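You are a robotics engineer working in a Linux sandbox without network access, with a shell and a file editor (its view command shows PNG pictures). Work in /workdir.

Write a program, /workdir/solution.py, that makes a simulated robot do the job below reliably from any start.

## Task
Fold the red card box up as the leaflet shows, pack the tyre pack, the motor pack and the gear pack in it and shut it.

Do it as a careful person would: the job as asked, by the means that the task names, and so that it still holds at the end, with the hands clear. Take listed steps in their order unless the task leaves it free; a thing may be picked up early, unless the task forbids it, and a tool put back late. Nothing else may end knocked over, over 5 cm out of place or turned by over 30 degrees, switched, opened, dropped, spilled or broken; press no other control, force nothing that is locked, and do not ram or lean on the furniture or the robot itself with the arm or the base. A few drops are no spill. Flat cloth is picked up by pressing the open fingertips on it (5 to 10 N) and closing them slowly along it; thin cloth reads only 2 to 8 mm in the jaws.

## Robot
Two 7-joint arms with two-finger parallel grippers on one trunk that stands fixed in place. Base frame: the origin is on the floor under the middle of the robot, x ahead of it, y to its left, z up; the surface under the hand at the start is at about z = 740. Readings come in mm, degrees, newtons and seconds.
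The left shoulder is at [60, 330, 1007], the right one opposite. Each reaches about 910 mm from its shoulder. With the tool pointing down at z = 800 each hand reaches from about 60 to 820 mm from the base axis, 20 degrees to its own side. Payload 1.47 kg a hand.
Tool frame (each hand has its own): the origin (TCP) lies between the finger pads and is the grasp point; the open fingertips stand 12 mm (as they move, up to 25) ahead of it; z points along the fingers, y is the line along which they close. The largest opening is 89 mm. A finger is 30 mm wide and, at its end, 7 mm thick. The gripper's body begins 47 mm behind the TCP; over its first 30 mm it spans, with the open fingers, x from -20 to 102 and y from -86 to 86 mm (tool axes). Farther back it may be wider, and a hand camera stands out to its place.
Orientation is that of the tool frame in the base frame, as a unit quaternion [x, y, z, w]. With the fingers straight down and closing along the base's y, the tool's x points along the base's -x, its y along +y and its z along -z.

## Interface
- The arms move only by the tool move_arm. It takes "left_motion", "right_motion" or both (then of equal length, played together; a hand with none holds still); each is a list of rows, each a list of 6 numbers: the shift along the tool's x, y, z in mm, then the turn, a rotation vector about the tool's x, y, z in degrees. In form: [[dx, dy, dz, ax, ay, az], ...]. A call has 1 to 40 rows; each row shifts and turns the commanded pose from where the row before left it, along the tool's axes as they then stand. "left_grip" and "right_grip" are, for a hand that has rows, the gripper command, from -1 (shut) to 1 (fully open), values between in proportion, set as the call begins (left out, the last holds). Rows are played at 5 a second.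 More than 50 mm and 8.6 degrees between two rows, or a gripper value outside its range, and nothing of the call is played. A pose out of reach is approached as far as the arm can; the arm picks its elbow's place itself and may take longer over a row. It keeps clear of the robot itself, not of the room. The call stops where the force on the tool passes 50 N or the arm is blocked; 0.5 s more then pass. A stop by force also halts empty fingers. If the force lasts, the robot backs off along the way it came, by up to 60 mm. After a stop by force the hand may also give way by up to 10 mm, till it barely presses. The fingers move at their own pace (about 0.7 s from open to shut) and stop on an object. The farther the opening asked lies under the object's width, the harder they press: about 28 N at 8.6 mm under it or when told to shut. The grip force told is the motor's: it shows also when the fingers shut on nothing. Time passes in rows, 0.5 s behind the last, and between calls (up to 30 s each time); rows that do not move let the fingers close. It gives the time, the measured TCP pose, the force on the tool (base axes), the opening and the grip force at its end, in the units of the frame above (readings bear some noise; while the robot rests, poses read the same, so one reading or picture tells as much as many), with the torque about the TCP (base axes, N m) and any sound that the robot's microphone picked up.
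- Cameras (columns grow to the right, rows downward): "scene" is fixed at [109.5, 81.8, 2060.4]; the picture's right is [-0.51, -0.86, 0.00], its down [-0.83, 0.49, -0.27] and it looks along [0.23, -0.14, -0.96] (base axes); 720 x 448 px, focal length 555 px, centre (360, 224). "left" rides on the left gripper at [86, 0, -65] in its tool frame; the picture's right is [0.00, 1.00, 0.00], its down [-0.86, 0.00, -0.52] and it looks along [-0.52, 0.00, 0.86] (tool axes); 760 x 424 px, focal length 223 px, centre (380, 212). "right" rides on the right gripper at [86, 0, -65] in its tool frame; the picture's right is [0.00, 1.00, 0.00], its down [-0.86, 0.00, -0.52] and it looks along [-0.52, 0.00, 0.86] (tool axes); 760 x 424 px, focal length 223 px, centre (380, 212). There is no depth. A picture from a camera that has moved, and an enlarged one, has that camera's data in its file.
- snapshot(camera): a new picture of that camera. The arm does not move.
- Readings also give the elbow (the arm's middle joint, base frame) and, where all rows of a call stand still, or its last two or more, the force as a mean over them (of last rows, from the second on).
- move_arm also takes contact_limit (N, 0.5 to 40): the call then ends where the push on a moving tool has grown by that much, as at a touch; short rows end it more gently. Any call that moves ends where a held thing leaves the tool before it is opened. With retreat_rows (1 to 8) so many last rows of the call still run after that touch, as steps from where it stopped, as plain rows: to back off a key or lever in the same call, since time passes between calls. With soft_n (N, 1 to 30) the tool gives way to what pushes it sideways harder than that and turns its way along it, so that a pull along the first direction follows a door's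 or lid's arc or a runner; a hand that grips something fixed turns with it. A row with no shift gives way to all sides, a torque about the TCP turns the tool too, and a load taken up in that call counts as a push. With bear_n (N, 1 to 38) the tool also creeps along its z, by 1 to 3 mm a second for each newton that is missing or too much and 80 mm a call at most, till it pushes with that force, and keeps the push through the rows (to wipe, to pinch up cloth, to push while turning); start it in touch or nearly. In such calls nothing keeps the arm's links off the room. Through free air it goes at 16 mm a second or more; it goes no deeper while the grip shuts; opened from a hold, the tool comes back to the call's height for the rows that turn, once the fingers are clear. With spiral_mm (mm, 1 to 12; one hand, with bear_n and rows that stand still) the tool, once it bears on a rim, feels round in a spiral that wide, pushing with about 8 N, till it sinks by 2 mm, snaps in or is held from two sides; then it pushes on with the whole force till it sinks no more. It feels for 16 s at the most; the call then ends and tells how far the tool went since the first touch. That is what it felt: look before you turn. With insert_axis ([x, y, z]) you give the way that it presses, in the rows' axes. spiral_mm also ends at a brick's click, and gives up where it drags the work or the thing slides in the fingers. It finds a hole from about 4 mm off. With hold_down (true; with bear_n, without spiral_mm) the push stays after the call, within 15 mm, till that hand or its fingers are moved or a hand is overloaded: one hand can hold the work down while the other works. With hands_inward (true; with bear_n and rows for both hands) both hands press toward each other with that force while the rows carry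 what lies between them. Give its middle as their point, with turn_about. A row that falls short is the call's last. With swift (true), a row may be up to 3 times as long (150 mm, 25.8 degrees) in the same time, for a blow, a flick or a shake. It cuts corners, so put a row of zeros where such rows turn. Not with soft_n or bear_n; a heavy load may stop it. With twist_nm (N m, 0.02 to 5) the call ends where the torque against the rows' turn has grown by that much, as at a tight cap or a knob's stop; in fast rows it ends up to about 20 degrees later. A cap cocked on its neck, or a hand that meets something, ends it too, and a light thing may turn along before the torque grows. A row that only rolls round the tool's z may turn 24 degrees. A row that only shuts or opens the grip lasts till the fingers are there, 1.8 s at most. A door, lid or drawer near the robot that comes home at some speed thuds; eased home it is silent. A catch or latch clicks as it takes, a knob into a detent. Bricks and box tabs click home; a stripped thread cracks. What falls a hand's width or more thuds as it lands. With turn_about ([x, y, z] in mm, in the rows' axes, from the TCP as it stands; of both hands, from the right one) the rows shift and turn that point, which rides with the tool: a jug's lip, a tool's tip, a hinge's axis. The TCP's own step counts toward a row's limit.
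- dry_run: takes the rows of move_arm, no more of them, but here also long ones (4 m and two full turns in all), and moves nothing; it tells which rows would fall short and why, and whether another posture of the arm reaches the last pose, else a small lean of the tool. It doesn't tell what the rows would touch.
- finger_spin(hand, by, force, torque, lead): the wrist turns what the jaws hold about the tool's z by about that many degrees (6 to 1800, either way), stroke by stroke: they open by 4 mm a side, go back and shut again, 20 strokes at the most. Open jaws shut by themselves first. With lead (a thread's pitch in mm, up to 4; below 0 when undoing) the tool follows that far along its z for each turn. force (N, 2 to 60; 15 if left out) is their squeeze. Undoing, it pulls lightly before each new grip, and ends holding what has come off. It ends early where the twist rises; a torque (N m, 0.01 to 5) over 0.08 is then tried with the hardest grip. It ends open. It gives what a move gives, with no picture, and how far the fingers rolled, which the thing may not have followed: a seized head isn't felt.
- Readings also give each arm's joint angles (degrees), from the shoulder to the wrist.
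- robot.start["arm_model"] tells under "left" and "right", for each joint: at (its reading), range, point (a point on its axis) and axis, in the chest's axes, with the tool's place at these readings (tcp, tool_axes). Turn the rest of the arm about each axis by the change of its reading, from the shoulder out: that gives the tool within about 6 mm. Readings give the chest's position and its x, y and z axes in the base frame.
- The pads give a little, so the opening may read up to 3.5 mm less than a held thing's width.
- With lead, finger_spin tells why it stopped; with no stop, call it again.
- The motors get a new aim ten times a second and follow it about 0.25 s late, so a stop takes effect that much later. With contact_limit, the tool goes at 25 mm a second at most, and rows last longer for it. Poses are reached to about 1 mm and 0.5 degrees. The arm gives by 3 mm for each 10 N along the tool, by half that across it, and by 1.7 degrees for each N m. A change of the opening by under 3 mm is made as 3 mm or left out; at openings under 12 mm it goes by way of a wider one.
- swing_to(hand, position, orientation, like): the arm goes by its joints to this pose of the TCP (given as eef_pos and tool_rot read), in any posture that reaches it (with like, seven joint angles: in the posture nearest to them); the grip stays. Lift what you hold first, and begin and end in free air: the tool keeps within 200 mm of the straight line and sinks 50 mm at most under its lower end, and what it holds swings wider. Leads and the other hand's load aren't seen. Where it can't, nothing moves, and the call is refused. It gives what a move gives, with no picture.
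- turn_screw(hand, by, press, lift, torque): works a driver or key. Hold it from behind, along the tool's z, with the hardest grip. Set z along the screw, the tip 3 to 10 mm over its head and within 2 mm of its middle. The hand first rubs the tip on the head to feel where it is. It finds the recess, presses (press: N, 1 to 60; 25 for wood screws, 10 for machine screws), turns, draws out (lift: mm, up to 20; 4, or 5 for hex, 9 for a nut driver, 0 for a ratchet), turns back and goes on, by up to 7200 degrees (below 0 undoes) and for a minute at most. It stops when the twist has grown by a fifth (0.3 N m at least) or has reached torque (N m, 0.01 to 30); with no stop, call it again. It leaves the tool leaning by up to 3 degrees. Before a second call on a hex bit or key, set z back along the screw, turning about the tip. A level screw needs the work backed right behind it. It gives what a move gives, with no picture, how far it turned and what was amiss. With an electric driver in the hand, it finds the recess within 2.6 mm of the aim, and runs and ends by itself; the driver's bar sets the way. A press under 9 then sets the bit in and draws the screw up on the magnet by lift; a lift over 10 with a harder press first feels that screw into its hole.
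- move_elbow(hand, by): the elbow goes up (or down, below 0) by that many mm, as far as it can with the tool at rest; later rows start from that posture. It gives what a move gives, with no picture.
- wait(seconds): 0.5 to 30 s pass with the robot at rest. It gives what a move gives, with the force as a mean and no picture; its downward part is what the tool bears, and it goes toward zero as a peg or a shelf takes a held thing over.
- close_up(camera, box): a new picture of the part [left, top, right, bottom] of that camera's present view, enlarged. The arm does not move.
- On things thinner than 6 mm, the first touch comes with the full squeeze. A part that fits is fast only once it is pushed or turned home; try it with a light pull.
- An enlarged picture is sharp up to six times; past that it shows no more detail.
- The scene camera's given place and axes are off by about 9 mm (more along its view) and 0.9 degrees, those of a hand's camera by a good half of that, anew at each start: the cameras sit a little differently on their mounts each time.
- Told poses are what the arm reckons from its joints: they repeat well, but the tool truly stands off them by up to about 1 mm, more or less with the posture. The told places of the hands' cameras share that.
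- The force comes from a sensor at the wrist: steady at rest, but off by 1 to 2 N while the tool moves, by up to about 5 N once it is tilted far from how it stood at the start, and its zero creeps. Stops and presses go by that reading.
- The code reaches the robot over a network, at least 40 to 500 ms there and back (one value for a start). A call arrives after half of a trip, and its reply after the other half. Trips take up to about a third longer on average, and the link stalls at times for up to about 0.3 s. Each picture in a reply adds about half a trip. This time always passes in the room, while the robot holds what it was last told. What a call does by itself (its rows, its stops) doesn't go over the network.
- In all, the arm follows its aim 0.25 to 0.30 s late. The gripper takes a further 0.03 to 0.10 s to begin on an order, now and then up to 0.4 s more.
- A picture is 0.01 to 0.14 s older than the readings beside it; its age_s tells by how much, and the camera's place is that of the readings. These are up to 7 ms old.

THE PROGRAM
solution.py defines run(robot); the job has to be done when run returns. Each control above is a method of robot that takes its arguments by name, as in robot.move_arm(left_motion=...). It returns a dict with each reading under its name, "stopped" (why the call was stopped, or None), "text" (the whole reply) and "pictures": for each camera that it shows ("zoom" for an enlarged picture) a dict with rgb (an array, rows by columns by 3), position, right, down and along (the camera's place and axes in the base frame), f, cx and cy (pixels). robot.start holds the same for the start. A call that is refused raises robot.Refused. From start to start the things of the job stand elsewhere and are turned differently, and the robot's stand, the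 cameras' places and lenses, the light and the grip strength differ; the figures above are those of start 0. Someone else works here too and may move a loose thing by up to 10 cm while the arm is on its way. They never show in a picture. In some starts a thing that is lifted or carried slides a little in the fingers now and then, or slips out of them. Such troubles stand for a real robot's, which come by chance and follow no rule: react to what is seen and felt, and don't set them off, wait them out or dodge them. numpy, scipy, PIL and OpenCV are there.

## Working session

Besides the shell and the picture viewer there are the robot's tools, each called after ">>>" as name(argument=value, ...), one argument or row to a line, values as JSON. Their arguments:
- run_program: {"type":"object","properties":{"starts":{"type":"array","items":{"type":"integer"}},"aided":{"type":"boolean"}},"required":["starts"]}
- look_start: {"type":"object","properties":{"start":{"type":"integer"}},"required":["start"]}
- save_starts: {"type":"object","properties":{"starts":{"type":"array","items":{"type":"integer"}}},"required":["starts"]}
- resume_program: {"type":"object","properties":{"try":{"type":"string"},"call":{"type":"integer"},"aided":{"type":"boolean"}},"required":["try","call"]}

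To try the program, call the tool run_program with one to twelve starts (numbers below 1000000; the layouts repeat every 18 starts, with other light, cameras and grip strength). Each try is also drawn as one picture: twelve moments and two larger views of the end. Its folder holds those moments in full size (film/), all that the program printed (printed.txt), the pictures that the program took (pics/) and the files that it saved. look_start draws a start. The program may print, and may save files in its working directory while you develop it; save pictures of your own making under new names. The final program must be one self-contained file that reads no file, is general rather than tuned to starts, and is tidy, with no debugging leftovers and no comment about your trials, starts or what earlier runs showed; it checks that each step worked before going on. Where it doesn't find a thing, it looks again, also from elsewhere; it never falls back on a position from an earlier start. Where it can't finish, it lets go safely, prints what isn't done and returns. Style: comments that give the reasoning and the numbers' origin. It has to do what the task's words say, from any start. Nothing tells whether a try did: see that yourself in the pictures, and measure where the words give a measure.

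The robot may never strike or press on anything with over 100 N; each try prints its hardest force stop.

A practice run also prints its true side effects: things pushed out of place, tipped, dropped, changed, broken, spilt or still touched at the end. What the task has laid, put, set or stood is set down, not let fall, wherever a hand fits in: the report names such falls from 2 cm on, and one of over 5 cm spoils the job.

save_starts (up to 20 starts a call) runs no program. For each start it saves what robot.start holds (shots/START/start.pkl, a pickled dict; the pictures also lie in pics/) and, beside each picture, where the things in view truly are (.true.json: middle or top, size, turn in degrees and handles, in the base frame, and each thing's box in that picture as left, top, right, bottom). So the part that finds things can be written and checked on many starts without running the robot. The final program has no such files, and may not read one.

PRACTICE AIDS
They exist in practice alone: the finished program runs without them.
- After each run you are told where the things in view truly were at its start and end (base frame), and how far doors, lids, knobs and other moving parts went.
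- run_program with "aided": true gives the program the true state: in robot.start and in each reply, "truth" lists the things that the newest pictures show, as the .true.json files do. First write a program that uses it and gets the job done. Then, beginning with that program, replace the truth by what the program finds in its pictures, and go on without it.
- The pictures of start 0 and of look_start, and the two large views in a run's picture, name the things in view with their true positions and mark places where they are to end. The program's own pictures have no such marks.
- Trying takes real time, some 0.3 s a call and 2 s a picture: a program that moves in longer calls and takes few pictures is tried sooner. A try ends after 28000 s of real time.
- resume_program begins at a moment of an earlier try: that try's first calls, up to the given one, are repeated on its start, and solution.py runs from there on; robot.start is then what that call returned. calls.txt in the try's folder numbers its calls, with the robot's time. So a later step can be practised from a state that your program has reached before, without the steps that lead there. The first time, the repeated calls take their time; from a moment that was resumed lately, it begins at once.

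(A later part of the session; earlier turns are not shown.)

>>> run_program(
  starts=[40000,41001,42002,43003,44004,45005,46006,47007,48008,49009,50010,51011],
)

```text
start 40000: the program ran to its end; ended at 1079 s after 505 calls; force stops 0; side effects: none; picture: runs/067_start40000/film.png
truly, at the start (base frame, mm): red card box middle [382.0, 140.0, 741.0], turned -131.0 degrees; tyre pack middle [283.0, -54.0, 751.0], turned 31.0 degrees; red card box inside top [384.0, 139.0, 743.0], turned -131.0 degrees; motor pack middle [515.0, 348.0, 752.0], turned 86.0 degrees; gear pack middle [575.0, 270.0, 750.0], turned -158.0 degrees; red card box lid middle [502.0, 35.0, 741.0], turned to -0.0 degrees (shut 90.0, open 0.0); scrap tray middle [420.0, 450.0, 751.0], turned -93.0 degrees; red card box lid flap middle [556.0, -14.0, 741.0], turned to 0.0 degrees (shut 90.0, open 0.0); red card box right lid wing middle [439.0, -40.0, 741.0], turned to 0.0 degrees (shut 90.0, open 0.0); red thumb nut middle [440.0, 587.0, 791.0], turned -90.0 degrees; red card box back wall middle [444.0, 86.0, 741.0], turned to -0.0 degrees (shut 90.0, open 0.0); red card box left lid wing middle [568.0, 106.0, 741.0], turned to 0.0 degrees (shut 90.0, open 0.0); red card box right back ear middle [373.0, 6.0, 741.0], turned to 0.0 degrees (shut 90.0, open 0.0); leaflet middle [742.0, 78.0, 873.0], turned -84.0 degrees; red card box left front ear middle [390.0, 276.0, 741.0], turned to -0.0 degrees (shut 90.0, open 0.0); red card box left back ear middle [514.0, 166.0, 741.0], turned to 0.0 degrees (shut 90.0, open 0.0)
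truly, at the end (base frame, mm): red card box middle [361.0, 0.0, 741.0], turned -90.0 degrees; tyre pack middle [364.0, -42.0, 754.0], turned 0.0 degrees; red card box inside top [362.0, 0.0, 743.0], turned -90.0 degrees; motor pack middle [363.0, 5.0, 755.0], turned 0.0 degrees; gear pack middle [362.0, 51.0, 753.0], turned 179.0 degrees; red thumb nut middle [440.0, 587.0, 791.0], turned -90.0 degrees; drive gear middle [440.0, 628.0, 764.0], turned -84.0 degrees; gearbox cover middle [440.0, 655.0, 767.0], turned -90.0 degrees; red card box left side middle [361.0, 87.0, 762.0], turned to 89.5 degrees (shut 90.0, open 0.0); red card box right side middle [361.0, -86.0, 762.0], turned to 90.6 degrees (shut 90.0, open 0.0); red card box left lid wing middle [365.0, 81.0, 768.0], turned to 96.3 degrees (shut 90.0, open 0.0); red card box right lid wing middle [365.0, -80.0, 768.0], turned to 95.9 degrees (shut 90.0, open 0.0); red card box left back ear middle [419.0, 64.0, 762.0], turned to 89.3 degrees (shut 90.0, open 0.0); red card box right back ear middle [419.0, -63.0, 762.0], turned to 89.3 degrees (shut 90.0, open 0.0)
truly, parts that move: red card box lid turns from 90 (shut) to 0 (open) degrees: -0 at the start, -0.1 to 92.9 on the way, 92.9 at the end; red card box lid flap turns from 90 (shut) to 0 (open) degrees: 0 at the start, 0 to 100.9 on the way, 86.2 at the end; red card box right lid wing turns from 90 (shut) to 0 (open) degrees: 0 at the start, 0 to 162 on the way, 95.9 at the end; red card box back wall turns from 90 (shut) to 0 (open) degrees: -0 at the start, -0.4 to 90.6 on the way, 86.9 at the end; red card box left lid wing turns from 90 (shut) to 0 (open) degrees: 0 at the start, 0 to 162.8 on the way, 96.3 at the end; red card box right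 back ear turns from 90 (shut) to 0 (open) degrees: 0 at the start, -47.1 to 144.9 on the way, 89.3 at the end; red card box left front ear turns from 90 (shut) to 0 (open) degrees: -0 at the start, -35.1 to 144.5 on the way, 89.5 at the end; red card box left back ear turns from 90 (shut) to 0 (open) degrees: 0 at the start, -35.1 to 144.5 on the way, 89.3 at the end

start 41001: the program ran to its end; ended at 1135 s after 510 calls; force stops 0; side effects: none; picture: runs/067_start41001/film.png
truly, at the start (base frame, mm): red card box middle [429.0, 132.0, 741.0], turned -100.0 degrees; tyre pack middle [466.0, -50.0, 751.0], turned 159.0 degrees; red card box inside top [430.0, 132.0, 743.0], turned -100.0 degrees; motor pack middle [707.0, 341.0, 752.0], turned 97.0 degrees; gear pack middle [558.0, 383.0, 750.0], turned -94.0 degrees; red card box right back ear middle [490.0, 12.0, 741.0], turned to 0.0 degrees (shut 90.0, open 0.0); red card box left side middle [447.0, 237.0, 741.0], turned to 0.0 degrees (shut 90.0, open 0.0); red card box right side middle [410.0, 26.0, 741.0], turned to 0.0 degrees (shut 90.0, open 0.0); red card box left front ear middle [365.0, 252.0, 741.0], turned to -0.0 degrees (shut 90.0, open 0.0); red card box right lid wing middle [571.0, 8.0, 741.0], turned to 0.0 degrees (shut 90.0, open 0.0); red card box left back ear middle [528.0, 223.0, 741.0], turned to 0.0 degrees (shut 90.0, open 0.0); red card box right front ear middle [327.0, 41.0, 741.0], turned to -0.0 degrees (shut 90.0, open 0.0); red card box back wall middle [510.0, 117.0, 741.0], turned to -0.0 degrees (shut 90.0, open 0.0); scrap tray middle [520.0, 500.0, 751.0], turned -93.0 degrees; red card box lid middle [585.0, 104.0, 741.0], turned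 to -0.0 degrees (shut 90.0, open 0.0); red card box front wall middle [348.0, 146.0, 741.0], turned to -0.0 degrees (shut 90.0, open 0.0)
truly, at the end (base frame, mm): red card box middle [381.0, 0.0, 741.0], turned -90.0 degrees; tyre pack middle [384.0, -43.0, 754.0], turned -179.0 degrees; red card box inside top [382.0, 0.0, 743.0], turned -90.0 degrees; motor pack middle [382.0, 6.0, 755.0], turned -179.0 degrees; gear pack middle [381.0, 48.0, 753.0], turned -179.0 degrees; scrap tray middle [520.0, 500.0, 751.0], turned -93.0 degrees; red card box left side middle [380.0, 87.0, 762.0], turned to 89.0 degrees (shut 90.0, open 0.0); red card box right side middle [381.0, -86.0, 762.0], turned to 90.0 degrees (shut 90.0, open 0.0); red card box left lid wing middle [385.0, 81.0, 768.0], turned to 94.3 degrees (shut 90.0, open 0.0); red card box right lid wing middle [386.0, -81.0, 768.0], turned to 93.7 degrees (shut 90.0, open 0.0); red card box left back ear middle [439.0, 64.0, 762.0], turned to 89.2 degrees (shut 90.0, open 0.0); red card box right back ear middle [439.0, -63.0, 762.0], turned to 89.3 degrees (shut 90.0, open 0.0)
truly, parts that move: red card box right back ear turns from 90 (shut) to 0 (open) degrees: 0 at the start, -27.9 to 145.3 on the way, 89.3 at the end; red card box left side turns from 90 (shut) to 0 (open) degrees: 0 at the start, 0 to 147.3 on the way, 89 at the end; red card box right side turns from 90 (shut) to 0 (open) degrees: 0 at the start, 0 to 146.4 on the way, 90 at the end; red card box left front ear turns from 90 (shut) to 0 (open) degrees: -0 at the start, -31.7 to 145 on the way, 89.5 at the end; red card box right lid wing turns from 90 (shut) to 0 (open) degrees: 0 at the start, 0 to 158.5 on the way, 93.7 at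 the end; red card box left back ear turns from 90 (shut) to 0 (open) degrees: 0 at the start, -31.6 to 144.4 on the way, 89.2 at the end; red card box right front ear turns from 90 (shut) to 0 (open) degrees: -0 at the start, -27.9 to 144.7 on the way, 89.5 at the end; red card box back wall turns from 90 (shut) to 0 (open) degrees: -0 at the start, -0.5 to 90.6 on the way, 86.9 at the end

start 42002: the program ran to its end; ended at 258 s after 109 calls; force stops 0; side effects: none; picture: runs/067_start42002/film.png
truly, at the start (base frame, mm): red card box middle [546.0, -6.0, 741.0], turned -85.0 degrees; tyre pack middle [505.0, -242.0, 751.0], turned -58.0 degrees; red card box inside top [547.0, -6.0, 743.0], turned -85.0 degrees; motor pack middle [643.0, 191.0, 752.0], turned 15.0 degrees; gear pack middle [459.0, 254.0, 750.0], turned -8.0 degrees; red card box right front ear middle [472.0, -120.0, 741.0], turned to -0.0 degrees (shut 90.0, open 0.0); red card box right side middle [555.0, -113.0, 741.0], turned to 0.0 degrees (shut 90.0, open 0.0); red card box inner wall middle [417.0, -17.0, 741.0], turned to 0.0 degrees (shut 90.0, open 0.0); red card box wall top middle [440.0, -15.0, 741.0], turned to -0.0 degrees (shut 90.0, open 0.0); red card box front wall middle [464.0, -13.0, 741.0], turned to -0.0 degrees (shut 90.0, open 0.0); red card box left front ear middle [452.0, 93.0, 741.0], turned to -0.0 degrees (shut 90.0, open 0.0); red card box left side middle [536.0, 101.0, 741.0], turned to 0.0 degrees (shut 90.0, open 0.0); red card box right back ear middle [636.0, -105.0, 741.0], turned to 0.0 degrees (shut 90.0, open 0.0); red card box left back ear middle [617.0, 108.0, 741.0], turned to 0.0 degrees (shut 90.0, open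 0.0); red card box back wall middle [628.0, 2.0, 741.0], turned to -0.0 degrees (shut 90.0, open 0.0); scrap tray middle [570.0, 400.0, 751.0], turned -93.0 degrees
truly, at the end (base frame, mm): red card box middle [463.0, -2.0, 741.0], turned -90.0 degrees; tyre pack middle [505.0, -242.0, 751.0], turned -58.0 degrees; red card box inside top [465.0, -2.0, 743.0], turned -90.0 degrees; motor pack middle [644.0, 210.0, 752.0], turned 0.0 degrees; gear pack middle [459.0, 254.0, 750.0], turned -8.0 degrees; scrap tray middle [570.0, 400.0, 751.0], turned -93.0 degrees; red card box right front ear middle [380.0, -95.0, 762.0], turned to -13.2 degrees (shut 90.0, open 0.0); red card box left front ear middle [381.0, 93.0, 762.0], turned to -17.0 degrees (shut 90.0, open 0.0); red card box right side middle [463.0, -89.0, 762.0], turned to 87.2 degrees (shut 90.0, open 0.0); red card box left side middle [463.0, 86.0, 762.0], turned to 88.1 degrees (shut 90.0, open 0.0); gearbox cover middle [590.0, 605.0, 767.0], turned -90.0 degrees; red card box right back ear middle [544.0, -95.0, 762.0], turned to -13.1 degrees (shut 90.0, open 0.0); red card box left back ear middle [544.0, 92.0, 762.0], turned to -16.9 degrees (shut 90.0, open 0.0)
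truly, parts that move: red card box right front ear turns from 90 (shut) to 0 (open) degrees: -0 at the start, -28.4 to -0 on the way, -13.2 at the end; red card box right side turns from 90 (shut) to 0 (open) degrees: 0 at the start, 0 to 146.6 on the way, 87.2 at the end; red card box inner wall turns from 90 (shut) to 0 (open) degrees: 0 at the start, 0 to 0 on the way, -0 at the end; red card box wall top turns from 90 (shut) to 0 (open) degrees: -0 at the start, -0 to -0 on the way, -0 at the end; red card box front wall turns from 90 (shut) to 0 (open) degrees: -0 at the start, -0 to 0.2 on the way, 0.2 at the end; red card box left front ear turns from 90 (shut) to 0 (open) degrees: -0 at the start, -37.7 to 0.1 on the way, -17 at the end; red card box left side turns from 90 (shut) to 0 (open) degrees: 0 at the start, 0 to 148.8 on the way, 88.1 at the end; red card box right back ear turns from 90 (shut) to 0 (open) degrees: 0 at the start, -28.3 to 0.1 on the way, -13.1 at the end
Stopped: the right arm cannot swing there: it found no way there; nothing moved. Not done: fold the sides, fold the right front ear, fold the left front ear, start the front wall, lock the front wall, fold the right back ear, fold the left back ear, fold the back wall, fold the flap, fold the right wing, fold the left wing, stand the box up, put the tyre pack in, put the motor pack in, put the gear pack in, shut the lid.

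start 43003: the program ran to its end; ended at 1115 s after 514 calls; force stops 0; side effects: none; picture: runs/067_start43003/film.png
truly, at the start (base frame, mm): red card box middle [492.0, -14.0, 741.0], turned -101.0 degrees; tyre pack middle [447.0, -247.0, 751.0], turned -96.0 degrees; red card box inside top [494.0, -14.0, 743.0], turned -101.0 degrees; motor pack middle [497.0, 215.0, 752.0], turned 42.0 degrees; gear pack middle [674.0, 125.0, 750.0], turned 139.0 degrees; red card box right side middle [471.0, -119.0, 741.0], turned to 0.0 degrees (shut 90.0, open 0.0); red card box right front ear middle [389.0, -102.0, 741.0], turned to -0.0 degrees (shut 90.0, open 0.0); red card box right back ear middle [551.0, -135.0, 741.0], turned to 0.0 degrees (shut 90.0, open 0.0); red card box left front ear middle [430.0, 107.0, 741.0], turned to -0.0 degrees (shut 90.0, open 0.0); red card box front wall middle [411.0, 2.0, 741.0], turned to -0.0 degrees (shut 90.0, open 0.0); red card box wall top middle [388.0, 7.0, 741.0], turned to -0.0 degrees (shut 90.0, open 0.0); red card box left side middle [513.0, 91.0, 741.0], turned to 0.0 degrees (shut 90.0, open 0.0); red card box inner wall middle [365.0, 11.0, 741.0], turned to 0.0 degrees (shut 90.0, open 0.0); red card box back wall middle [573.0, -30.0, 741.0], turned to -0.0 degrees (shut 90.0, open 0.0); red card box right lid wing middle [632.0, -141.0, 741.0], turned to 0.0 degrees (shut 90.0, open 0.0); scrap tray middle [520.0, 400.0, 751.0], turned -93.0 degrees
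truly, at the end (base frame, mm): red card box middle [387.0, 1.0, 741.0], turned -90.0 degrees; tyre pack middle [389.0, -41.0, 754.0], turned -179.0 degrees; red card box inside top [389.0, 1.0, 743.0], turned -90.0 degrees; motor pack middle [390.0, 7.0, 755.0], turned 0.0 degrees; gear pack middle [388.0, 49.0, 753.0], turned -180.0 degrees; scrap tray middle [520.0, 400.0, 751.0], turned -93.0 degrees; red thumb nut middle [540.0, 537.0, 791.0], turned -90.0 degrees; drive gear middle [540.0, 578.0, 764.0], turned -84.0 degrees; gearbox cover middle [540.0, 605.0, 767.0], turned -90.0 degrees; red card box left side middle [387.0, 88.0, 762.0], turned to 89.0 degrees (shut 90.0, open 0.0); red card box right side middle [387.0, -86.0, 762.0], turned to 90.3 degrees (shut 90.0, open 0.0); red card box left lid wing middle [392.0, 82.0, 768.0], turned to 94.7 degrees (shut 90.0, open 0.0); red card box right lid wing middle [392.0, -79.0, 768.0], turned to 97.2 degrees (shut 90.0, open 0.0); red card box left back ear middle [446.0, 64.0, 762.0], turned to 89.2 degrees (shut 90.0, open 0.0); red card box right back ear middle [446.0, -62.0, 762.0], turned to 89.3 degrees (shut 90.0, open 0.0); red card box wall top middle [329.0, 1.0, 783.0], turned to 81.1 degrees (shut 90.0, open 0.0)
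truly, parts that move: red card box right side turns from 90 (shut) to 0 (open) degrees: 0 at the start, 0 to 149.3 on the way, 90.3 at the end; red card box right front ear turns from 90 (shut) to 0 (open) degrees: -0 at the start, -40.2 to 144.6 on the way, 89.5 at the end; red card box right back ear turns from 90 (shut) to 0 (open) degrees: 0 at the start, -40.2 to 145.3 on the way, 89.3 at the end; red card box left front ear turns from 90 (shut) to 0 (open) degrees: -0 at the start, -38.1 to 144.5 on the way, 89.5 at the end; red card box front wall turns from 90 (shut) to 0 (open) degrees: -0 at the start, -0 to 90.7 on the way, 89.3 at the end; red card box wall top turns from 90 (shut) to 0 (open) degrees: -0 at the start, -0 to 98.6 on the way, 81.1 at the end; red card box left side turns from 90 (shut) to 0 (open) degrees: 0 at the start, 0 to 148.7 on the way, 89 at the end; red card box inner wall turns from 90 (shut) to 0 (open) degrees: 0 at the start, 0 to 108.8 on the way, 97.8 at the end

start 44004: the program ran to its end; ended at 1137 s after 510 calls; force stops 0; side effects: none; picture: runs/067_start44004/film.png
truly, at the start (base frame, mm): red card box middle [455.0, 74.0, 741.0], turned 133.0 degrees; tyre pack middle [393.0, -196.0, 751.0], turned -173.0 degrees; red card box inside top [453.0, 72.0, 743.0], turned 133.0 degrees; motor pack middle [335.0, 266.0, 752.0], turned 13.0 degrees; gear pack middle [371.0, 335.0, 750.0], turned -58.0 degrees; scrap tray middle [420.0, 450.0, 751.0], turned -93.0 degrees; red card box left back ear middle [468.0, -60.0, 741.0], turned to 0.0 degrees (shut 90.0, open 0.0); red thumb nut middle [440.0, 587.0, 791.0], turned -90.0 degrees; red card box right front ear middle [443.0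, 209.0, 741.0], turned to -0.0 degrees (shut 90.0, open 0.0); red card box left side middle [528.0, -5.0, 741.0], turned to 0.0 degrees (shut 90.0, open 0.0); red card box left lid wing middle [403.0, -108.0, 741.0], turned to 0.0 degrees (shut 90.0, open 0.0); red card box back wall middle [395.0, 17.0, 741.0], turned to -0.0 degrees (shut 90.0, open 0.0); red card box lid middle [338.0, -35.0, 741.0], turned to -0.0 degrees (shut 90.0, open 0.0); red card box left front ear middle [589.0, 53.0, 741.0], turned to -0.0 degrees (shut 90.0, open 0.0); red card box right side middle [381.0, 152.0, 741.0], turned to 0.0 degrees (shut 90.0, open 0.0); red card box front wall middle [515.0, 130.0, 741.0], turned to -0.0 degrees (shut 90.0, open 0.0)
truly, at the end (base frame, mm): red card box middle [376.0, 0.0, 741.0], turned -90.0 degrees; tyre pack middle [378.0, -40.0, 754.0], turned -180.0 degrees; red card box inside top [377.0, 0.0, 743.0], turned -90.0 degrees; motor pack middle [377.0, 5.0, 755.0], turned 0.0 degrees; gear pack middle [376.0, 47.0, 753.0], turned 0.0 degrees; scrap tray middle [420.0, 450.0, 751.0], turned -93.0 degrees; red thumb nut middle [440.0, 587.0, 791.0], turned -90.0 degrees; drive gear middle [440.0, 628.0, 764.0], turned -84.0 degrees; gearbox cover middle [440.0, 655.0, 767.0], turned -90.0 degrees; red card box right side middle [375.0, -87.0, 762.0], turned to 90.2 degrees (shut 90.0, open 0.0); red card box left side middle [376.0, 87.0, 762.0], turned to 89.0 degrees (shut 90.0, open 0.0); red card box right lid wing middle [380.0, -81.0, 768.0], turned to 95.3 degrees (shut 90.0, open 0.0); red card box left lid wing middle [380.0, 80.0, 768.0], turned to 96.1 degrees (shut 90.0, open 0.0); red card box right back ear middle [434.0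, -63.0, 762.0], turned to 89.3 degrees (shut 90.0, open 0.0); red card box left back ear middle [434.0, 63.0, 762.0], turned to 89.2 degrees (shut 90.0, open 0.0)
truly, parts that move: red card box left back ear turns from 90 (shut) to 0 (open) degrees: 0 at the start, -24.3 to 145.5 on the way, 89.2 at the end; red card box right front ear turns from 90 (shut) to 0 (open) degrees: -0 at the start, -51.6 to 144.4 on the way, 89.5 at the end; red card box left side turns from 90 (shut) to 0 (open) degrees: 0 at the start, 0 to 144.6 on the way, 89 at the end; red card box left lid wing turns from 90 (shut) to 0 (open) degrees: 0 at the start, 0 to 162.5 on the way, 96.1 at the end; red card box back wall turns from 90 (shut) to 0 (open) degrees: -0 at the start, -0.5 to 90.6 on the way, 86.9 at the end; red card box lid turns from 90 (shut) to 0 (open) degrees: -0 at the start, -0.1 to 92.7 on the way, 92.7 at the end; red card box left front ear turns from 90 (shut) to 0 (open) degrees: -0 at the start, -24.3 to 144.9 on the way, 89.5 at the end; red card box right side turns from 90 (shut) to 0 (open) degrees: 0 at the start, 0 to 152.3 on the way, 90.2 at the end

start 45005: the program ran to its end; ended at 1142 s after 515 calls; force stops 0; side effects: none; picture: runs/067_start45005/film.png
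truly, at the start (base frame, mm): red card box middle [422.0, 102.0, 741.0], turned -90.0 degrees; tyre pack middle [435.0, -186.0, 751.0], turned -72.0 degrees; red card box inside top [424.0, 102.0, 743.0], turned -90.0 degrees; motor pack middle [506.0, 319.0, 752.0], turned 82.0 degrees; gear pack middle [587.0, 300.0, 750.0], turned -127.0 degrees; red card box right side middle [421.0, -5.0, 741.0], turned to 0.0 degrees (shut 90.0, open 0.0); red card box right back ear middle [503.0, -5.0, 741.0], turned to 0.0 degrees (shut 90.0, open 0.0); red card box right front ear middle [337.0, -4.0, 741.0], turned to -0.0 degrees (shut 90.0, open 0.0); red card box right lid wing middle [583.0, 4.0, 741.0], turned to 0.0 degrees (shut 90.0, open 0.0); red card box back wall middle [504.0, 102.0, 741.0], turned to -0.0 degrees (shut 90.0, open 0.0); red card box front wall middle [340.0, 103.0, 741.0], turned to -0.0 degrees (shut 90.0, open 0.0); red card box lid middle [581.0, 101.0, 741.0], turned to -0.0 degrees (shut 90.0, open 0.0); red card box wall top middle [316.0, 103.0, 741.0], turned to -0.0 degrees (shut 90.0, open 0.0); red card box inner wall middle [292.0, 103.0, 741.0], turned to -0.0 degrees (shut 90.0, open 0.0); red card box lid flap middle [654.0, 101.0, 741.0], turned to 0.0 degrees (shut 90.0, open 0.0); scrap tray middle [520.0, 450.0, 751.0], turned -93.0 degrees
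truly, at the end (base frame, mm): red card box middle [379.0, 3.0, 741.0], turned -91.0 degrees; tyre pack middle [380.0, -41.0, 754.0], turned -1.0 degrees; red card box inside top [381.0, 3.0, 743.0], turned -91.0 degrees; motor pack middle [379.0, 7.0, 755.0], turned -2.0 degrees; gear pack middle [383.0, 51.0, 753.0], turned 179.0 degrees; scrap tray middle [520.0, 450.0, 751.0], turned -93.0 degrees; red card box left side middle [381.0, 89.0, 762.0], turned to 90.5 degrees (shut 90.0, open 0.0); red card box left lid wing middle [385.0, 83.0, 768.0], turned to 96.6 degrees (shut 90.0, open 0.0); red card box right side middle [377.0, -84.0, 762.0], turned to 90.0 degrees (shut 90.0, open 0.0); red card box right lid wing middle [382.0, -79.0, 768.0], turned to 93.3 degrees (shut 90.0, open 0.0); red card box left back ear middle [439.0, 64.0, 762.0], turned to 89.3 degrees (shut 90.0, open 0.0); red card box right back ear middle [436.0, -62.0, 762.0], turned to 89.3 degrees (shut 90.0, open 0.0); red card box wall top middle [321.0, 4.0, 783.0], turned to 81.8 degrees (shut 90.0, open 0.0); red card box lid middle [386.0, 2.0, 783.0], turned to 92.8 degrees (shut 90.0, open 0.0)
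truly, parts that move: red card box right side turns from 90 (shut) to 0 (open) degrees: 0 at the start, 0 to 146.5 on the way, 90 at the end; red card box right back ear turns from 90 (shut) to 0 (open) degrees: 0 at the start, -27.9 to 144.8 on the way, 89.3 at the end; red card box right front ear turns from 90 (shut) to 0 (open) degrees: -0 at the start, -28 to 145.4 on the way, 89.5 at the end; red card box right lid wing turns from 90 (shut) to 0 (open) degrees: 0 at the start, 0 to 157.7 on the way, 93.3 at the end; red card box back wall turns from 90 (shut) to 0 (open) degrees: -0 at the start, -0.5 to 90.6 on the way, 86.9 at the end; red card box front wall turns from 90 (shut) to 0 (open) degrees: -0 at the start, -0 to 90.7 on the way, 89.4 at the end; red card box lid turns from 90 (shut) to 0 (open) degrees: -0 at the start, -0.1 to 92.8 on the way, 92.8 at the end; red card box wall top turns from 90 (shut) to 0 (open) degrees: -0 at the start, -0 to 98.6 on the way, 81.8 at the end

start 46006: the program ran to its end; ended at 1077 s after 499 calls; force stops 0; side effects: none; picture: runs/067_start46006/film.png
truly, at the start (base frame, mm): red card box middle [375.0, 10.0, 741.0], turned -71.0 degrees; tyre pack middle [380.0, -249.0, 751.0], turned 63.0 degrees; red card box inside top [377.0, 10.0, 743.0], turned -71.0 degrees; motor pack middle [496.0, 251.0, 752.0], turned 92.0 degrees; gear pack middle [331.0, 227.0, 750.0], turned 88.0 degrees; red card box right side middle [409.0, -92.0, 741.0], turned to 0.0 degrees (shut 90.0, open 0.0); red card box right back ear middle [486.0, -65.0, 741.0], turned to 0.0 degrees (shut 90.0, open 0.0); red card box right front ear middle [330.0, -119.0, 741.0], turned to -0.0 degrees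 (shut 90.0, open 0.0); red card box right lid wing middle [559.0, -30.0, 741.0], turned to 0.0 degrees (shut 90.0, open 0.0); red card box back wall middle [453.0, 36.0, 741.0], turned to -0.0 degrees (shut 90.0, open 0.0); red card box left back ear middle [418.0, 137.0, 741.0], turned to 0.0 degrees (shut 90.0, open 0.0); red card box front wall middle [297.0, -17.0, 741.0], turned to -0.0 degrees (shut 90.0, open 0.0); red card box left lid wing middle [497.0, 154.0, 741.0], turned to 0.0 degrees (shut 90.0, open 0.0); red card box lid middle [526.0, 61.0, 741.0], turned to -0.0 degrees (shut 90.0, open 0.0); red card box wall top middle [274.0, -24.0, 741.0], turned to -0.0 degrees (shut 90.0, open 0.0); red card box left side middle [340.0, 111.0, 741.0], turned to 0.0 degrees (shut 90.0, open 0.0)
truly, at the end (base frame, mm): red card box middle [361.0, 2.0, 741.0], turned -90.0 degrees; tyre pack middle [363.0, -42.0, 754.0], turned 0.0 degrees; red card box inside top [363.0, 2.0, 743.0], turned -90.0 degrees; motor pack middle [363.0, 11.0, 755.0], turned 179.0 degrees; gear pack middle [364.0, 49.0, 753.0], turned 0.0 degrees; red thumb nut middle [440.0, 487.0, 791.0], turned -90.0 degrees; scrap tray middle [420.0, 350.0, 751.0], turned -93.0 degrees; drive gear middle [440.0, 528.0, 764.0], turned -84.0 degrees; gearbox cover middle [440.0, 555.0, 767.0], turned -90.0 degrees; red card box left side middle [361.0, 89.0, 762.0], turned to 89.0 degrees (shut 90.0, open 0.0); red card box left lid wing middle [366.0, 83.0, 768.0], turned to 95.0 degrees (shut 90.0, open 0.0); red card box right side middle [361.0, -84.0, 762.0], turned to 90.1 degrees (shut 90.0, open 0.0); red card box right lid wing middle [366.0, -79.0, 768.0], turned to 94.1 degrees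 (shut 90.0, open 0.0); leaflet middle [649.0, 555.0, 873.0], turned -90.0 degrees; red card box left back ear middle [420.0, 66.0, 762.0], turned to 89.2 degrees (shut 90.0, open 0.0); red card box right back ear middle [420.0, -61.0, 762.0], turned to 89.3 degrees (shut 90.0, open 0.0)
truly, parts that move: red card box right side turns from 90 (shut) to 0 (open) degrees: 0 at the start, 0 to 148.9 on the way, 90.1 at the end; red card box right back ear turns from 90 (shut) to 0 (open) degrees: 0 at the start, -38.4 to 144.9 on the way, 89.3 at the end; red card box right front ear turns from 90 (shut) to 0 (open) degrees: -0 at the start, -38.4 to 145.2 on the way, 89.5 at the end; red card box right lid wing turns from 90 (shut) to 0 (open) degrees: 0 at the start, 0 to 159.2 on the way, 94.1 at the end; red card box back wall turns from 90 (shut) to 0 (open) degrees: -0 at the start, -0.5 to 90.6 on the way, 86.9 at the end; red card box left back ear turns from 90 (shut) to 0 (open) degrees: 0 at the start, -54.9 to 145.5 on the way, 89.2 at the end; red card box front wall turns from 90 (shut) to 0 (open) degrees: -0 at the start, -0 to 90.7 on the way, 89.4 at the end; red card box left lid wing turns from 90 (shut) to 0 (open) degrees: 0 at the start, 0 to 161 on the way, 95 at the end

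start 47007: the program ran to its end; ended at 1207 s after 575 calls; force stops 0; side effects: none; picture: runs/067_start47007/film.png
truly, at the start (base frame, mm): red card box middle [398.0, -93.0, 741.0], turned -64.0 degrees; tyre pack middle [282.0, -302.0, 751.0], turned -93.0 degrees; red card box inside top [399.0, -92.0, 743.0], turned -64.0 degrees; motor pack middle [270.0, 148.0, 752.0], turned 17.0 degrees; gear pack middle [612.0, 160.0, 750.0], turned 124.0 degrees; red card box right back ear middle [519.0, -152.0, 741.0], turned to 0.0 degrees (shut 90.0, open 0.0); red card box right lid wing middle [586.0, -108.0, 741.0], turned to 0.0 degrees (shut 90.0, open 0.0); red card box right side middle [446.0, -189.0, 741.0], turned to 0.0 degrees (shut 90.0, open 0.0); red card box left lid wing middle [499.0, 66.0, 741.0], turned to 0.0 degrees (shut 90.0, open 0.0); red card box left back ear middle [423.0, 39.0, 741.0], turned to 0.0 degrees (shut 90.0, open 0.0); red card box left side middle [350.0, 3.0, 741.0], turned to 0.0 degrees (shut 90.0, open 0.0); leaflet middle [762.0, -20.0, 873.0], turned -92.0 degrees; red card box right front ear middle [370.0, -226.0, 741.0], turned to -0.0 degrees (shut 90.0, open 0.0); scrap tray middle [420.0, 350.0, 751.0], turned -93.0 degrees; red card box back wall middle [472.0, -56.0, 741.0], turned to -0.0 degrees (shut 90.0, open 0.0); red card box lid middle [540.0, -22.0, 741.0], turned to -0.0 degrees (shut 90.0, open 0.0)
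truly, at the end (base frame, mm): red card box middle [376.0, 1.0, 741.0], turned -90.0 degrees; tyre pack middle [376.0, -41.0, 754.0], turned 179.0 degrees; red card box inside top [377.0, 1.0, 743.0], turned -90.0 degrees; motor pack middle [376.0, 7.0, 755.0], turned 0.0 degrees; gear pack middle [377.0, 50.0, 753.0], turned 180.0 degrees; scrap tray middle [420.0, 350.0, 751.0], turned -93.0 degrees; red card box left side middle [376.0, 88.0, 762.0], turned to 90.0 degrees (shut 90.0, open 0.0); red card box left lid wing middle [381.0, 82.0, 768.0], turned to 95.6 degrees (shut 90.0, open 0.0); red card box right side middle [375.0, -85.0, 762.0], turned to 90.0 degrees (shut 90.0, open 0.0); red card box right lid wing middle [380.0, -80.0, 768.0], turned to 93.8 degrees (shut 90.0, open 0.0); leaflet middle [648.0, 555.0, 873.0], turned -90.0 degrees; red card box left back ear middle [434.0, 64.0, 762.0], turned to 89.3 degrees (shut 90.0, open 0.0); red card box right back ear middle [434.0, -62.0, 762.0], turned to 89.3 degrees (shut 90.0, open 0.0); red card box wall top middle [317.0, 1.0, 783.0], turned to 81.1 degrees (shut 90.0, open 0.0)
truly, parts that move: red card box right back ear turns from 90 (shut) to 0 (open) degrees: 0 at the start, -27.9 to 145.3 on the way, 89.3 at the end; red card box right lid wing turns from 90 (shut) to 0 (open) degrees: 0 at the start, 0 to 158.8 on the way, 93.8 at the end; red card box right side turns from 90 (shut) to 0 (open) degrees: 0 at the start, 0 to 146.5 on the way, 90 at the end; red card box left lid wing turns from 90 (shut) to 0 (open) degrees: 0 at the start, 0 to 161.8 on the way, 95.6 at the end; red card box left back ear turns from 90 (shut) to 0 (open) degrees: 0 at the start, -46.7 to 144.8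 on the way, 89.3 at the end; red card box left side turns from 90 (shut) to 0 (open) degrees: 0 at the start, 0 to 150.9 on the way, 90 at the end; red card box right front ear turns from 90 (shut) to 0 (open) degrees: -0 at the start, -27.9 to 145.1 on the way, 89.5 at the end; red card box back wall turns from 90 (shut) to 0 (open) degrees: -0 at the start, -0.4 to 90.6 on the way, 86.9 at the end

start 48008: the program ran to its end; ended at 1244 s after 520 calls; force stops 0; side effects: none; picture: runs/067_start48008/film.png
truly, at the start (base frame, mm): red card box middle [350.0, 23.0, 741.0], turned -51.0 degrees; tyre pack middle [430.0, -174.0, 751.0], turned -137.0 degrees; red card box inside top [351.0, 24.0, 743.0], turned -51.0 degrees; motor pack middle [514.0, 294.0, 752.0], turned 91.0 degrees; gear pack middle [280.0, 208.0, 750.0], turned -172.0 degrees; red card box right side middle [416.0, -60.0, 741.0], turned to 0.0 degrees (shut 90.0, open 0.0); scrap tray middle [420.0, 400.0, 751.0], turned -93.0 degrees; red card box right front ear middle [351.0, -113.0, 741.0], turned to -0.0 degrees (shut 90.0, open 0.0); red card box left lid wing middle [416.0, 200.0, 741.0], turned to 0.0 degrees (shut 90.0, open 0.0); red card box right back ear middle [480.0, -9.0, 741.0], turned to 0.0 degrees (shut 90.0, open 0.0); red card box lid flap middle [531.0, 168.0, 741.0], turned to 0.0 degrees (shut 90.0, open 0.0); red thumb nut middle [440.0, 537.0, 791.0], turned -90.0 degrees; red card box lid middle [474.0, 123.0, 741.0], turned to -0.0 degrees (shut 90.0, open 0.0); red card box left back ear middle [347.0, 158.0, 741.0], turned to 0.0 degrees (shut 90.0, open 0.0); red card box front wall middle [285.0, -28.0, 741.0], turned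 to -0.0 degrees (shut 90.0, open 0.0); red card box right lid wing middle [537.0, 48.0, 741.0], turned to 0.0 degrees (shut 90.0, open 0.0)
truly, at the end (base frame, mm): red card box middle [373.0, 2.0, 741.0], turned -89.0 degrees; tyre pack middle [375.0, -37.0, 754.0], turned -179.0 degrees; red card box inside top [375.0, 2.0, 743.0], turned -89.0 degrees; motor pack middle [375.0, 9.0, 755.0], turned -179.0 degrees; gear pack middle [373.0, 49.0, 753.0], turned -179.0 degrees; scrap tray middle [420.0, 400.0, 751.0], turned -93.0 degrees; red card box left side middle [372.0, 88.0, 762.0], turned to 90.0 degrees (shut 90.0, open 0.0); red card box left lid wing middle [377.0, 83.0, 768.0], turned to 95.3 degrees (shut 90.0, open 0.0); red card box right side middle [374.0, -85.0, 762.0], turned to 90.3 degrees (shut 90.0, open 0.0); red card box right lid wing middle [378.0, -78.0, 768.0], turned to 96.1 degrees (shut 90.0, open 0.0); red card box left back ear middle [431.0, 66.0, 762.0], turned to 89.3 degrees (shut 90.0, open 0.0); red card box right back ear middle [432.0, -61.0, 762.0], turned to 89.3 degrees (shut 90.0, open 0.0); leaflet middle [649.0, 605.0, 873.0], turned -90.0 degrees; red card box wall top middle [315.0, 1.0, 783.0], turned to 81.7 degrees (shut 90.0, open 0.0)
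truly, parts that move: red card box right side turns from 90 (shut) to 0 (open) degrees: 0 at the start, 0 to 146.4 on the way, 90.3 at the end; red card box right front ear turns from 90 (shut) to 0 (open) degrees: -0 at the start, -27.9 to 144.4 on the way, 89.5 at the end; red card box left lid wing turns from 90 (shut) to 0 (open) degrees: 0 at the start, 0 to 160.9 on the way, 95.3 at the end; red card box right back ear turns from 90 (shut) to 0 (open) degrees: 0 at the start, -27.9 to 145.2 on the way, 89.3 at the end; red card box lid flap turns from 90 (shut) to 0 (open) degrees: 0 at the start, 0 to 100.1 on the way, 86.3 at the end; red card box lid turns from 90 (shut) to 0 (open) degrees: -0 at the start, -0.1 to 92.9 on the way, 92.9 at the end; red card box left back ear turns from 90 (shut) to 0 (open) degrees: 0 at the start, -36.2 to 145.2 on the way, 89.3 at the end; red card box front wall turns from 90 (shut) to 0 (open) degrees: -0 at the start, -0 to 90.7 on the way, 89.3 at the end
setting the gear pack aside: the fingers missed it
setting the gear pack aside: it is not where it was

start 49009: the program ran to its end; ended at 1082 s after 495 calls; force stops 0; side effects: none; picture: runs/067_start49009/film.png
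truly, at the start (base frame, mm): red card box middle [382.0, 39.0, 741.0], turned -109.0 degrees; tyre pack middle [414.0, -233.0, 751.0], turned 48.0 degrees; red card box inside top [384.0, 39.0, 743.0], turned -109.0 degrees; motor pack middle [486.0, 281.0, 752.0], turned -145.0 degrees; gear pack middle [557.0, 237.0, 750.0], turned 17.0 degrees; red card box right back ear middle [426.0, -88.0, 741.0], turned to 0.0 degrees (shut 90.0, open 0.0); red card box right lid wing middle [505.0, -104.0, 741.0], turned to 0.0 degrees (shut 90.0, open 0.0); red card box right side middle [348.0, -62.0, 741.0], turned to 0.0 degrees (shut 90.0, open 0.0); red card box back wall middle [460.0, 13.0, 741.0], turned to -0.0 degrees (shut 90.0, open 0.0); red card box lid middle [533.0, -11.0, 741.0], turned to -0.0 degrees (shut 90.0, open 0.0); red card box lid flap middle [602.0, -34.0, 741.0], turned to 0.0 degrees (shut 90.0, open 0.0); red card box left side middle [416.0, 141.0, 741.0], turned to 0.0 degrees (shut 90.0, open 0.0); red card box left front ear middle [337.0, 168.0, 741.0], turned to -0.0 degrees (shut 90.0, open 0.0); red card box right front ear middle [269.0, -35.0, 741.0], turned to -0.0 degrees (shut 90.0, open 0.0); red card box left back ear middle [494.0, 115.0, 741.0], turned to 0.0 degrees (shut 90.0, open 0.0); red card box left lid wing middle [567.0, 80.0, 741.0], turned to 0.0 degrees (shut 90.0, open 0.0)
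truly, at the end (base frame, mm): red card box middle [374.0, 1.0, 741.0], turned -90.0 degrees; tyre pack middle [375.0, -40.0, 754.0], turned -2.0 degrees; red card box inside top [376.0, 1.0, 743.0], turned -90.0 degrees; motor pack middle [375.0, 6.0, 755.0], turned 180.0 degrees; gear pack middle [377.0, 50.0, 753.0], turned 0.0 degrees; scrap tray middle [470.0, 400.0, 751.0], turned -93.0 degrees; red card box left side middle [374.0, 88.0, 762.0], turned to 89.1 degrees (shut 90.0, open 0.0); red card box left lid wing middle [379.0, 82.0, 768.0], turned to 93.5 degrees (shut 90.0, open 0.0); red card box right side middle [373.0, -86.0, 762.0], turned to 90.1 degrees (shut 90.0, open 0.0); red card box right lid wing middle [378.0, -80.0, 768.0], turned to 94.8 degrees (shut 90.0, open 0.0); red card box left back ear middle [433.0, 64.0, 762.0], turned to 89.2 degrees (shut 90.0, open 0.0); red card box right back ear middle [432.0, -63.0, 762.0], turned to 89.3 degrees (shut 90.0, open 0.0); red card box wall top middle [315.0, 1.0, 783.0], turned to 81.5 degrees (shut 90.0, open 0.0)
truly, parts that move: red card box right back ear turns from 90 (shut) to 0 (open) degrees: 0 at the start, -43.5 to 144.7 on the way, 89.3 at the end; red card box right lid wing turns from 90 (shut) to 0 (open) degrees: 0 at the start, 0 to 160.5 on the way, 94.8 at the end; red card box right side turns from 90 (shut) to 0 (open) degrees: 0 at the start, 0 to 150.1 on the way, 90.1 at the end; red card box back wall turns from 90 (shut) to 0 (open) degrees: -0 at the start, -0.5 to 90.6 on the way, 86.9 at the end; red card box lid turns from 90 (shut) to 0 (open) degrees: -0 at the start, -0.1 to 92.9 on the way, 92.9 at the end; red card box lid flap turns from 90 (shut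) to 0 (open) degrees: 0 at the start, 0 to 96.9 on the way, 86.3 at the end; red card box left side turns from 90 (shut) to 0 (open) degrees: 0 at the start, -0.1 to 149.2 on the way, 89.1 at the end; red card box left front ear turns from 90 (shut) to 0 (open) degrees: -0 at the start, -39.9 to 144.9 on the way, 89.5 at the end

start 50010: the program ran to its end; ended at 1132 s after 508 calls; force stops 0; side effects: none; picture: runs/067_start50010/film.png
truly, at the start (base frame, mm): red card box middle [503.0, 40.0, 741.0], turned -88.0 degrees; tyre pack middle [568.0, -180.0, 751.0], turned -24.0 degrees; red card box inside top [505.0, 40.0, 743.0], turned -88.0 degrees; motor pack middle [513.0, 220.0, 752.0], turned 177.0 degrees; gear pack middle [343.0, 244.0, 750.0], turned 146.0 degrees; red card box right side middle [506.0, -67.0, 741.0], turned to 0.0 degrees (shut 90.0, open 0.0); red card box right front ear middle [423.0, -70.0, 741.0], turned to -0.0 degrees (shut 90.0, open 0.0); red card box right back ear middle [588.0, -64.0, 741.0], turned to 0.0 degrees (shut 90.0, open 0.0); red card box left side middle [499.0, 147.0, 741.0], turned to 0.0 degrees (shut 90.0, open 0.0); red card box left front ear middle [415.0, 144.0, 741.0], turned to -0.0 degrees (shut 90.0, open 0.0); red card box front wall middle [421.0, 37.0, 741.0], turned to -0.0 degrees (shut 90.0, open 0.0); red card box left back ear middle [581.0, 150.0, 741.0], turned to 0.0 degrees (shut 90.0, open 0.0); red card box right lid wing middle [668.0, -51.0, 741.0], turned to 0.0 degrees (shut 90.0, open 0.0); red card box wall top middle [397.0, 37.0, 741.0], turned to -0.0 degrees (shut 90.0, open 0.0); red card box back wall middle [585.0, 43.0, 741.0], turned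 to -0.0 degrees (shut 90.0, open 0.0); red card box inner wall middle [373.0, 36.0, 741.0], turned to 0.0 degrees (shut 90.0, open 0.0)
truly, at the end (base frame, mm): red card box middle [384.0, 1.0, 741.0], turned -90.0 degrees; tyre pack middle [385.0, -44.0, 754.0], turned 0.0 degrees; red card box inside top [386.0, 1.0, 743.0], turned -90.0 degrees; motor pack middle [386.0, 10.0, 755.0], turned 180.0 degrees; gear pack middle [386.0, 51.0, 753.0], turned 180.0 degrees; scrap tray middle [520.0, 450.0, 751.0], turned -93.0 degrees; red card box left side middle [385.0, 88.0, 762.0], turned to 89.0 degrees (shut 90.0, open 0.0); red card box right side middle [384.0, -85.0, 762.0], turned to 90.5 degrees (shut 90.0, open 0.0); red card box left lid wing middle [389.0, 82.0, 768.0], turned to 95.2 degrees (shut 90.0, open 0.0); red card box right lid wing middle [388.0, -79.0, 768.0], turned to 97.1 degrees (shut 90.0, open 0.0); red card box left back ear middle [443.0, 64.0, 762.0], turned to 89.2 degrees (shut 90.0, open 0.0); red card box right back ear middle [442.0, -62.0, 762.0], turned to 89.3 degrees (shut 90.0, open 0.0); red card box wall top middle [326.0, 1.0, 783.0], turned to 81.6 degrees (shut 90.0, open 0.0)
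truly, parts that move: red card box right side turns from 90 (shut) to 0 (open) degrees: 0 at the start, 0 to 148.7 on the way, 90.5 at the end; red card box right front ear turns from 90 (shut) to 0 (open) degrees: -0 at the start, -38 to 145 on the way, 89.5 at the end; red card box right back ear turns from 90 (shut) to 0 (open) degrees: 0 at the start, -37.9 to 145.3 on the way, 89.3 at the end; red card box left side turns from 90 (shut) to 0 (open) degrees: 0 at the start, 0 to 149.5 on the way, 89 at the end; red card box left front ear turns from 90 (shut) to 0 (open) degrees: -0 at the start, -41.3 to 144.8 on the way, 89.5 at the end; red card box front wall turns from 90 (shut) to 0 (open) degrees: -0 at the start, -0 to 90.7 on the way, 89.3 at the end; red card box left back ear turns from 90 (shut) to 0 (open) degrees: 0 at the start, -41.2 to 145.4 on the way, 89.2 at the end; red card box right lid wing turns from 90 (shut) to 0 (open) degrees: 0 at the start, 0 to 163.9 on the way, 97.1 at the end

start 51011: the program ran to its end; ended at 1204 s after 539 calls; force stops 0; side effects: none; picture: runs/067_start51011/film.png
truly, at the start (base frame, mm): red card box middle [405.0, -90.0, 741.0], turned -115.0 degrees; tyre pack middle [376.0, -281.0, 751.0], turned -95.0 degrees; red card box inside top [407.0, -90.0, 743.0], turned -115.0 degrees; motor pack middle [420.0, 146.0, 752.0], turned -23.0 degrees; gear pack middle [509.0, 209.0, 750.0], turned 57.0 degrees; red card box right back ear middle [434.0, -221.0, 741.0], turned to 0.0 degrees (shut 90.0, open 0.0); red card box right side middle [360.0, -187.0, 741.0], turned to 0.0 degrees (shut 90.0, open 0.0); red card box back wall middle [480.0, -124.0, 741.0], turned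 to -0.0 degrees (shut 90.0, open 0.0); red card box left front ear middle [374.0, 43.0, 741.0], turned to -0.0 degrees (shut 90.0, open 0.0); red card box right lid wing middle [511.0, -246.0, 741.0], turned to 0.0 degrees (shut 90.0, open 0.0); red card box lid middle [550.0, -156.0, 741.0], turned to -0.0 degrees (shut 90.0, open 0.0); red card box left side middle [450.0, 8.0, 741.0], turned to 0.0 degrees (shut 90.0, open 0.0); red card box right front ear middle [284.0, -151.0, 741.0], turned to -0.0 degrees (shut 90.0, open 0.0); scrap tray middle [420.0, 350.0, 751.0], turned -93.0 degrees; red card box front wall middle [330.0, -55.0, 741.0], turned to -0.0 degrees (shut 90.0, open 0.0); red card box wall top middle [309.0, -45.0, 741.0], turned to -0.0 degrees (shut 90.0, open 0.0)
truly, at the end (base frame, mm): red card box middle [373.0, 0.0, 741.0], turned -90.0 degrees; tyre pack middle [374.0, -48.0, 754.0], turned -179.0 degrees; red card box inside top [374.0, 0.0, 743.0], turned -90.0 degrees; motor pack middle [373.0, 4.0, 755.0], turned 1.0 degrees; gear pack middle [374.0, 45.0, 753.0], turned 1.0 degrees; scrap tray middle [420.0, 350.0, 751.0], turned -93.0 degrees; gearbox cover middle [440.0, 555.0, 767.0], turned -90.0 degrees; red card box right side middle [373.0, -87.0, 762.0], turned to 90.5 degrees (shut 90.0, open 0.0); red card box left side middle [372.0, 87.0, 762.0], turned to 89.0 degrees (shut 90.0, open 0.0); red card box right lid wing middle [377.0, -81.0, 768.0], turned to 94.2 degrees (shut 90.0, open 0.0); red card box left lid wing middle [377.0, 80.0, 768.0], turned to 95.6 degrees (shut 90.0, open 0.0); leaflet middle [648.0, 555.0, 873.0], turned -90.0 degrees; red card box left back ear middle [431.0, 63.0, 762.0], turned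 to 89.2 degrees (shut 90.0, open 0.0); red card box right back ear middle [431.0, -63.0, 762.0], turned to 89.3 degrees (shut 90.0, open 0.0); new gear middle [390.0, 725.0, 750.0], turned -80.0 degrees
truly, parts that move: red card box right back ear turns from 90 (shut) to 0 (open) degrees: 0 at the start, -43.6 to 145.2 on the way, 89.3 at the end; red card box right side turns from 90 (shut) to 0 (open) degrees: 0 at the start, 0 to 150.1 on the way, 90.5 at the end; red card box back wall turns from 90 (shut) to 0 (open) degrees: -0 at the start, -0.5 to 90.6 on the way, 86.9 at the end; red card box left front ear turns from 90 (shut) to 0 (open) degrees: -0 at the start, -28.2 to 144.2 on the way, 89.5 at the end; red card box right lid wing turns from 90 (shut) to 0 (open) degrees: 0 at the start, 0 to 159 on the way, 94.2 at the end; red card box lid turns from 90 (shut) to 0 (open) degrees: -0 at the start, -0.2 to 93 on the way, 93 at the end; red card box left side turns from 90 (shut) to 0 (open) degrees: 0 at the start, 0 to 146.5 on the way, 89 at the end; red card box right front ear turns from 90 (shut) to 0 (open) degrees: -0 at the start, -43.7 to 144.4 on the way, 89.5 at the end
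```

```bash
cd /workdir && tail -22 runs/067_start42002/calls.txt | cut -c1-330; cat runs/067_start42002/printed.txt | cut -c1-200; grep -l "no way there" runs/*/printed.txt runs/*/log.txt runs/*/calls.txt 2>/dev/null
```

```text
87 205.0 s move_arm
88 206.7 s move_arm
89 207.8 s move_arm
90 209.6 s move_arm
91 211.0 s move_arm
92 213.5 s move_arm
93 215.3 s move_arm
94 216.6 s move_arm
95 218.4 s move_arm
96 219.8 s move_arm
97 222.3 s move_arm
98 224.7 s move_arm
99 227.3 s move_arm
100 229.0 s move_arm
101 233.6 s move_arm
102 244.3 s wait
103 247.1 s move_arm
104 248.4 s move_arm
105 250.6 s move_arm
106 252.4 s move_arm
107 255.4 s swing_to
108 257.8 s swing_to
Stopped: the right arm cannot swing there: it found no way there; nothing moved. Not done: fold the sides, fold the right front ear, fold the left front ear, start the front wall, lock the front wall,
runs/040_start5/printed.txt
runs/044_start12/printed.txt
runs/056_start10219/printed.txt
runs/056_start6111/printed.txt
runs/067_start42002/printed.txt
runs/040_start5/log.txt
runs/044_start12/log.txt
```

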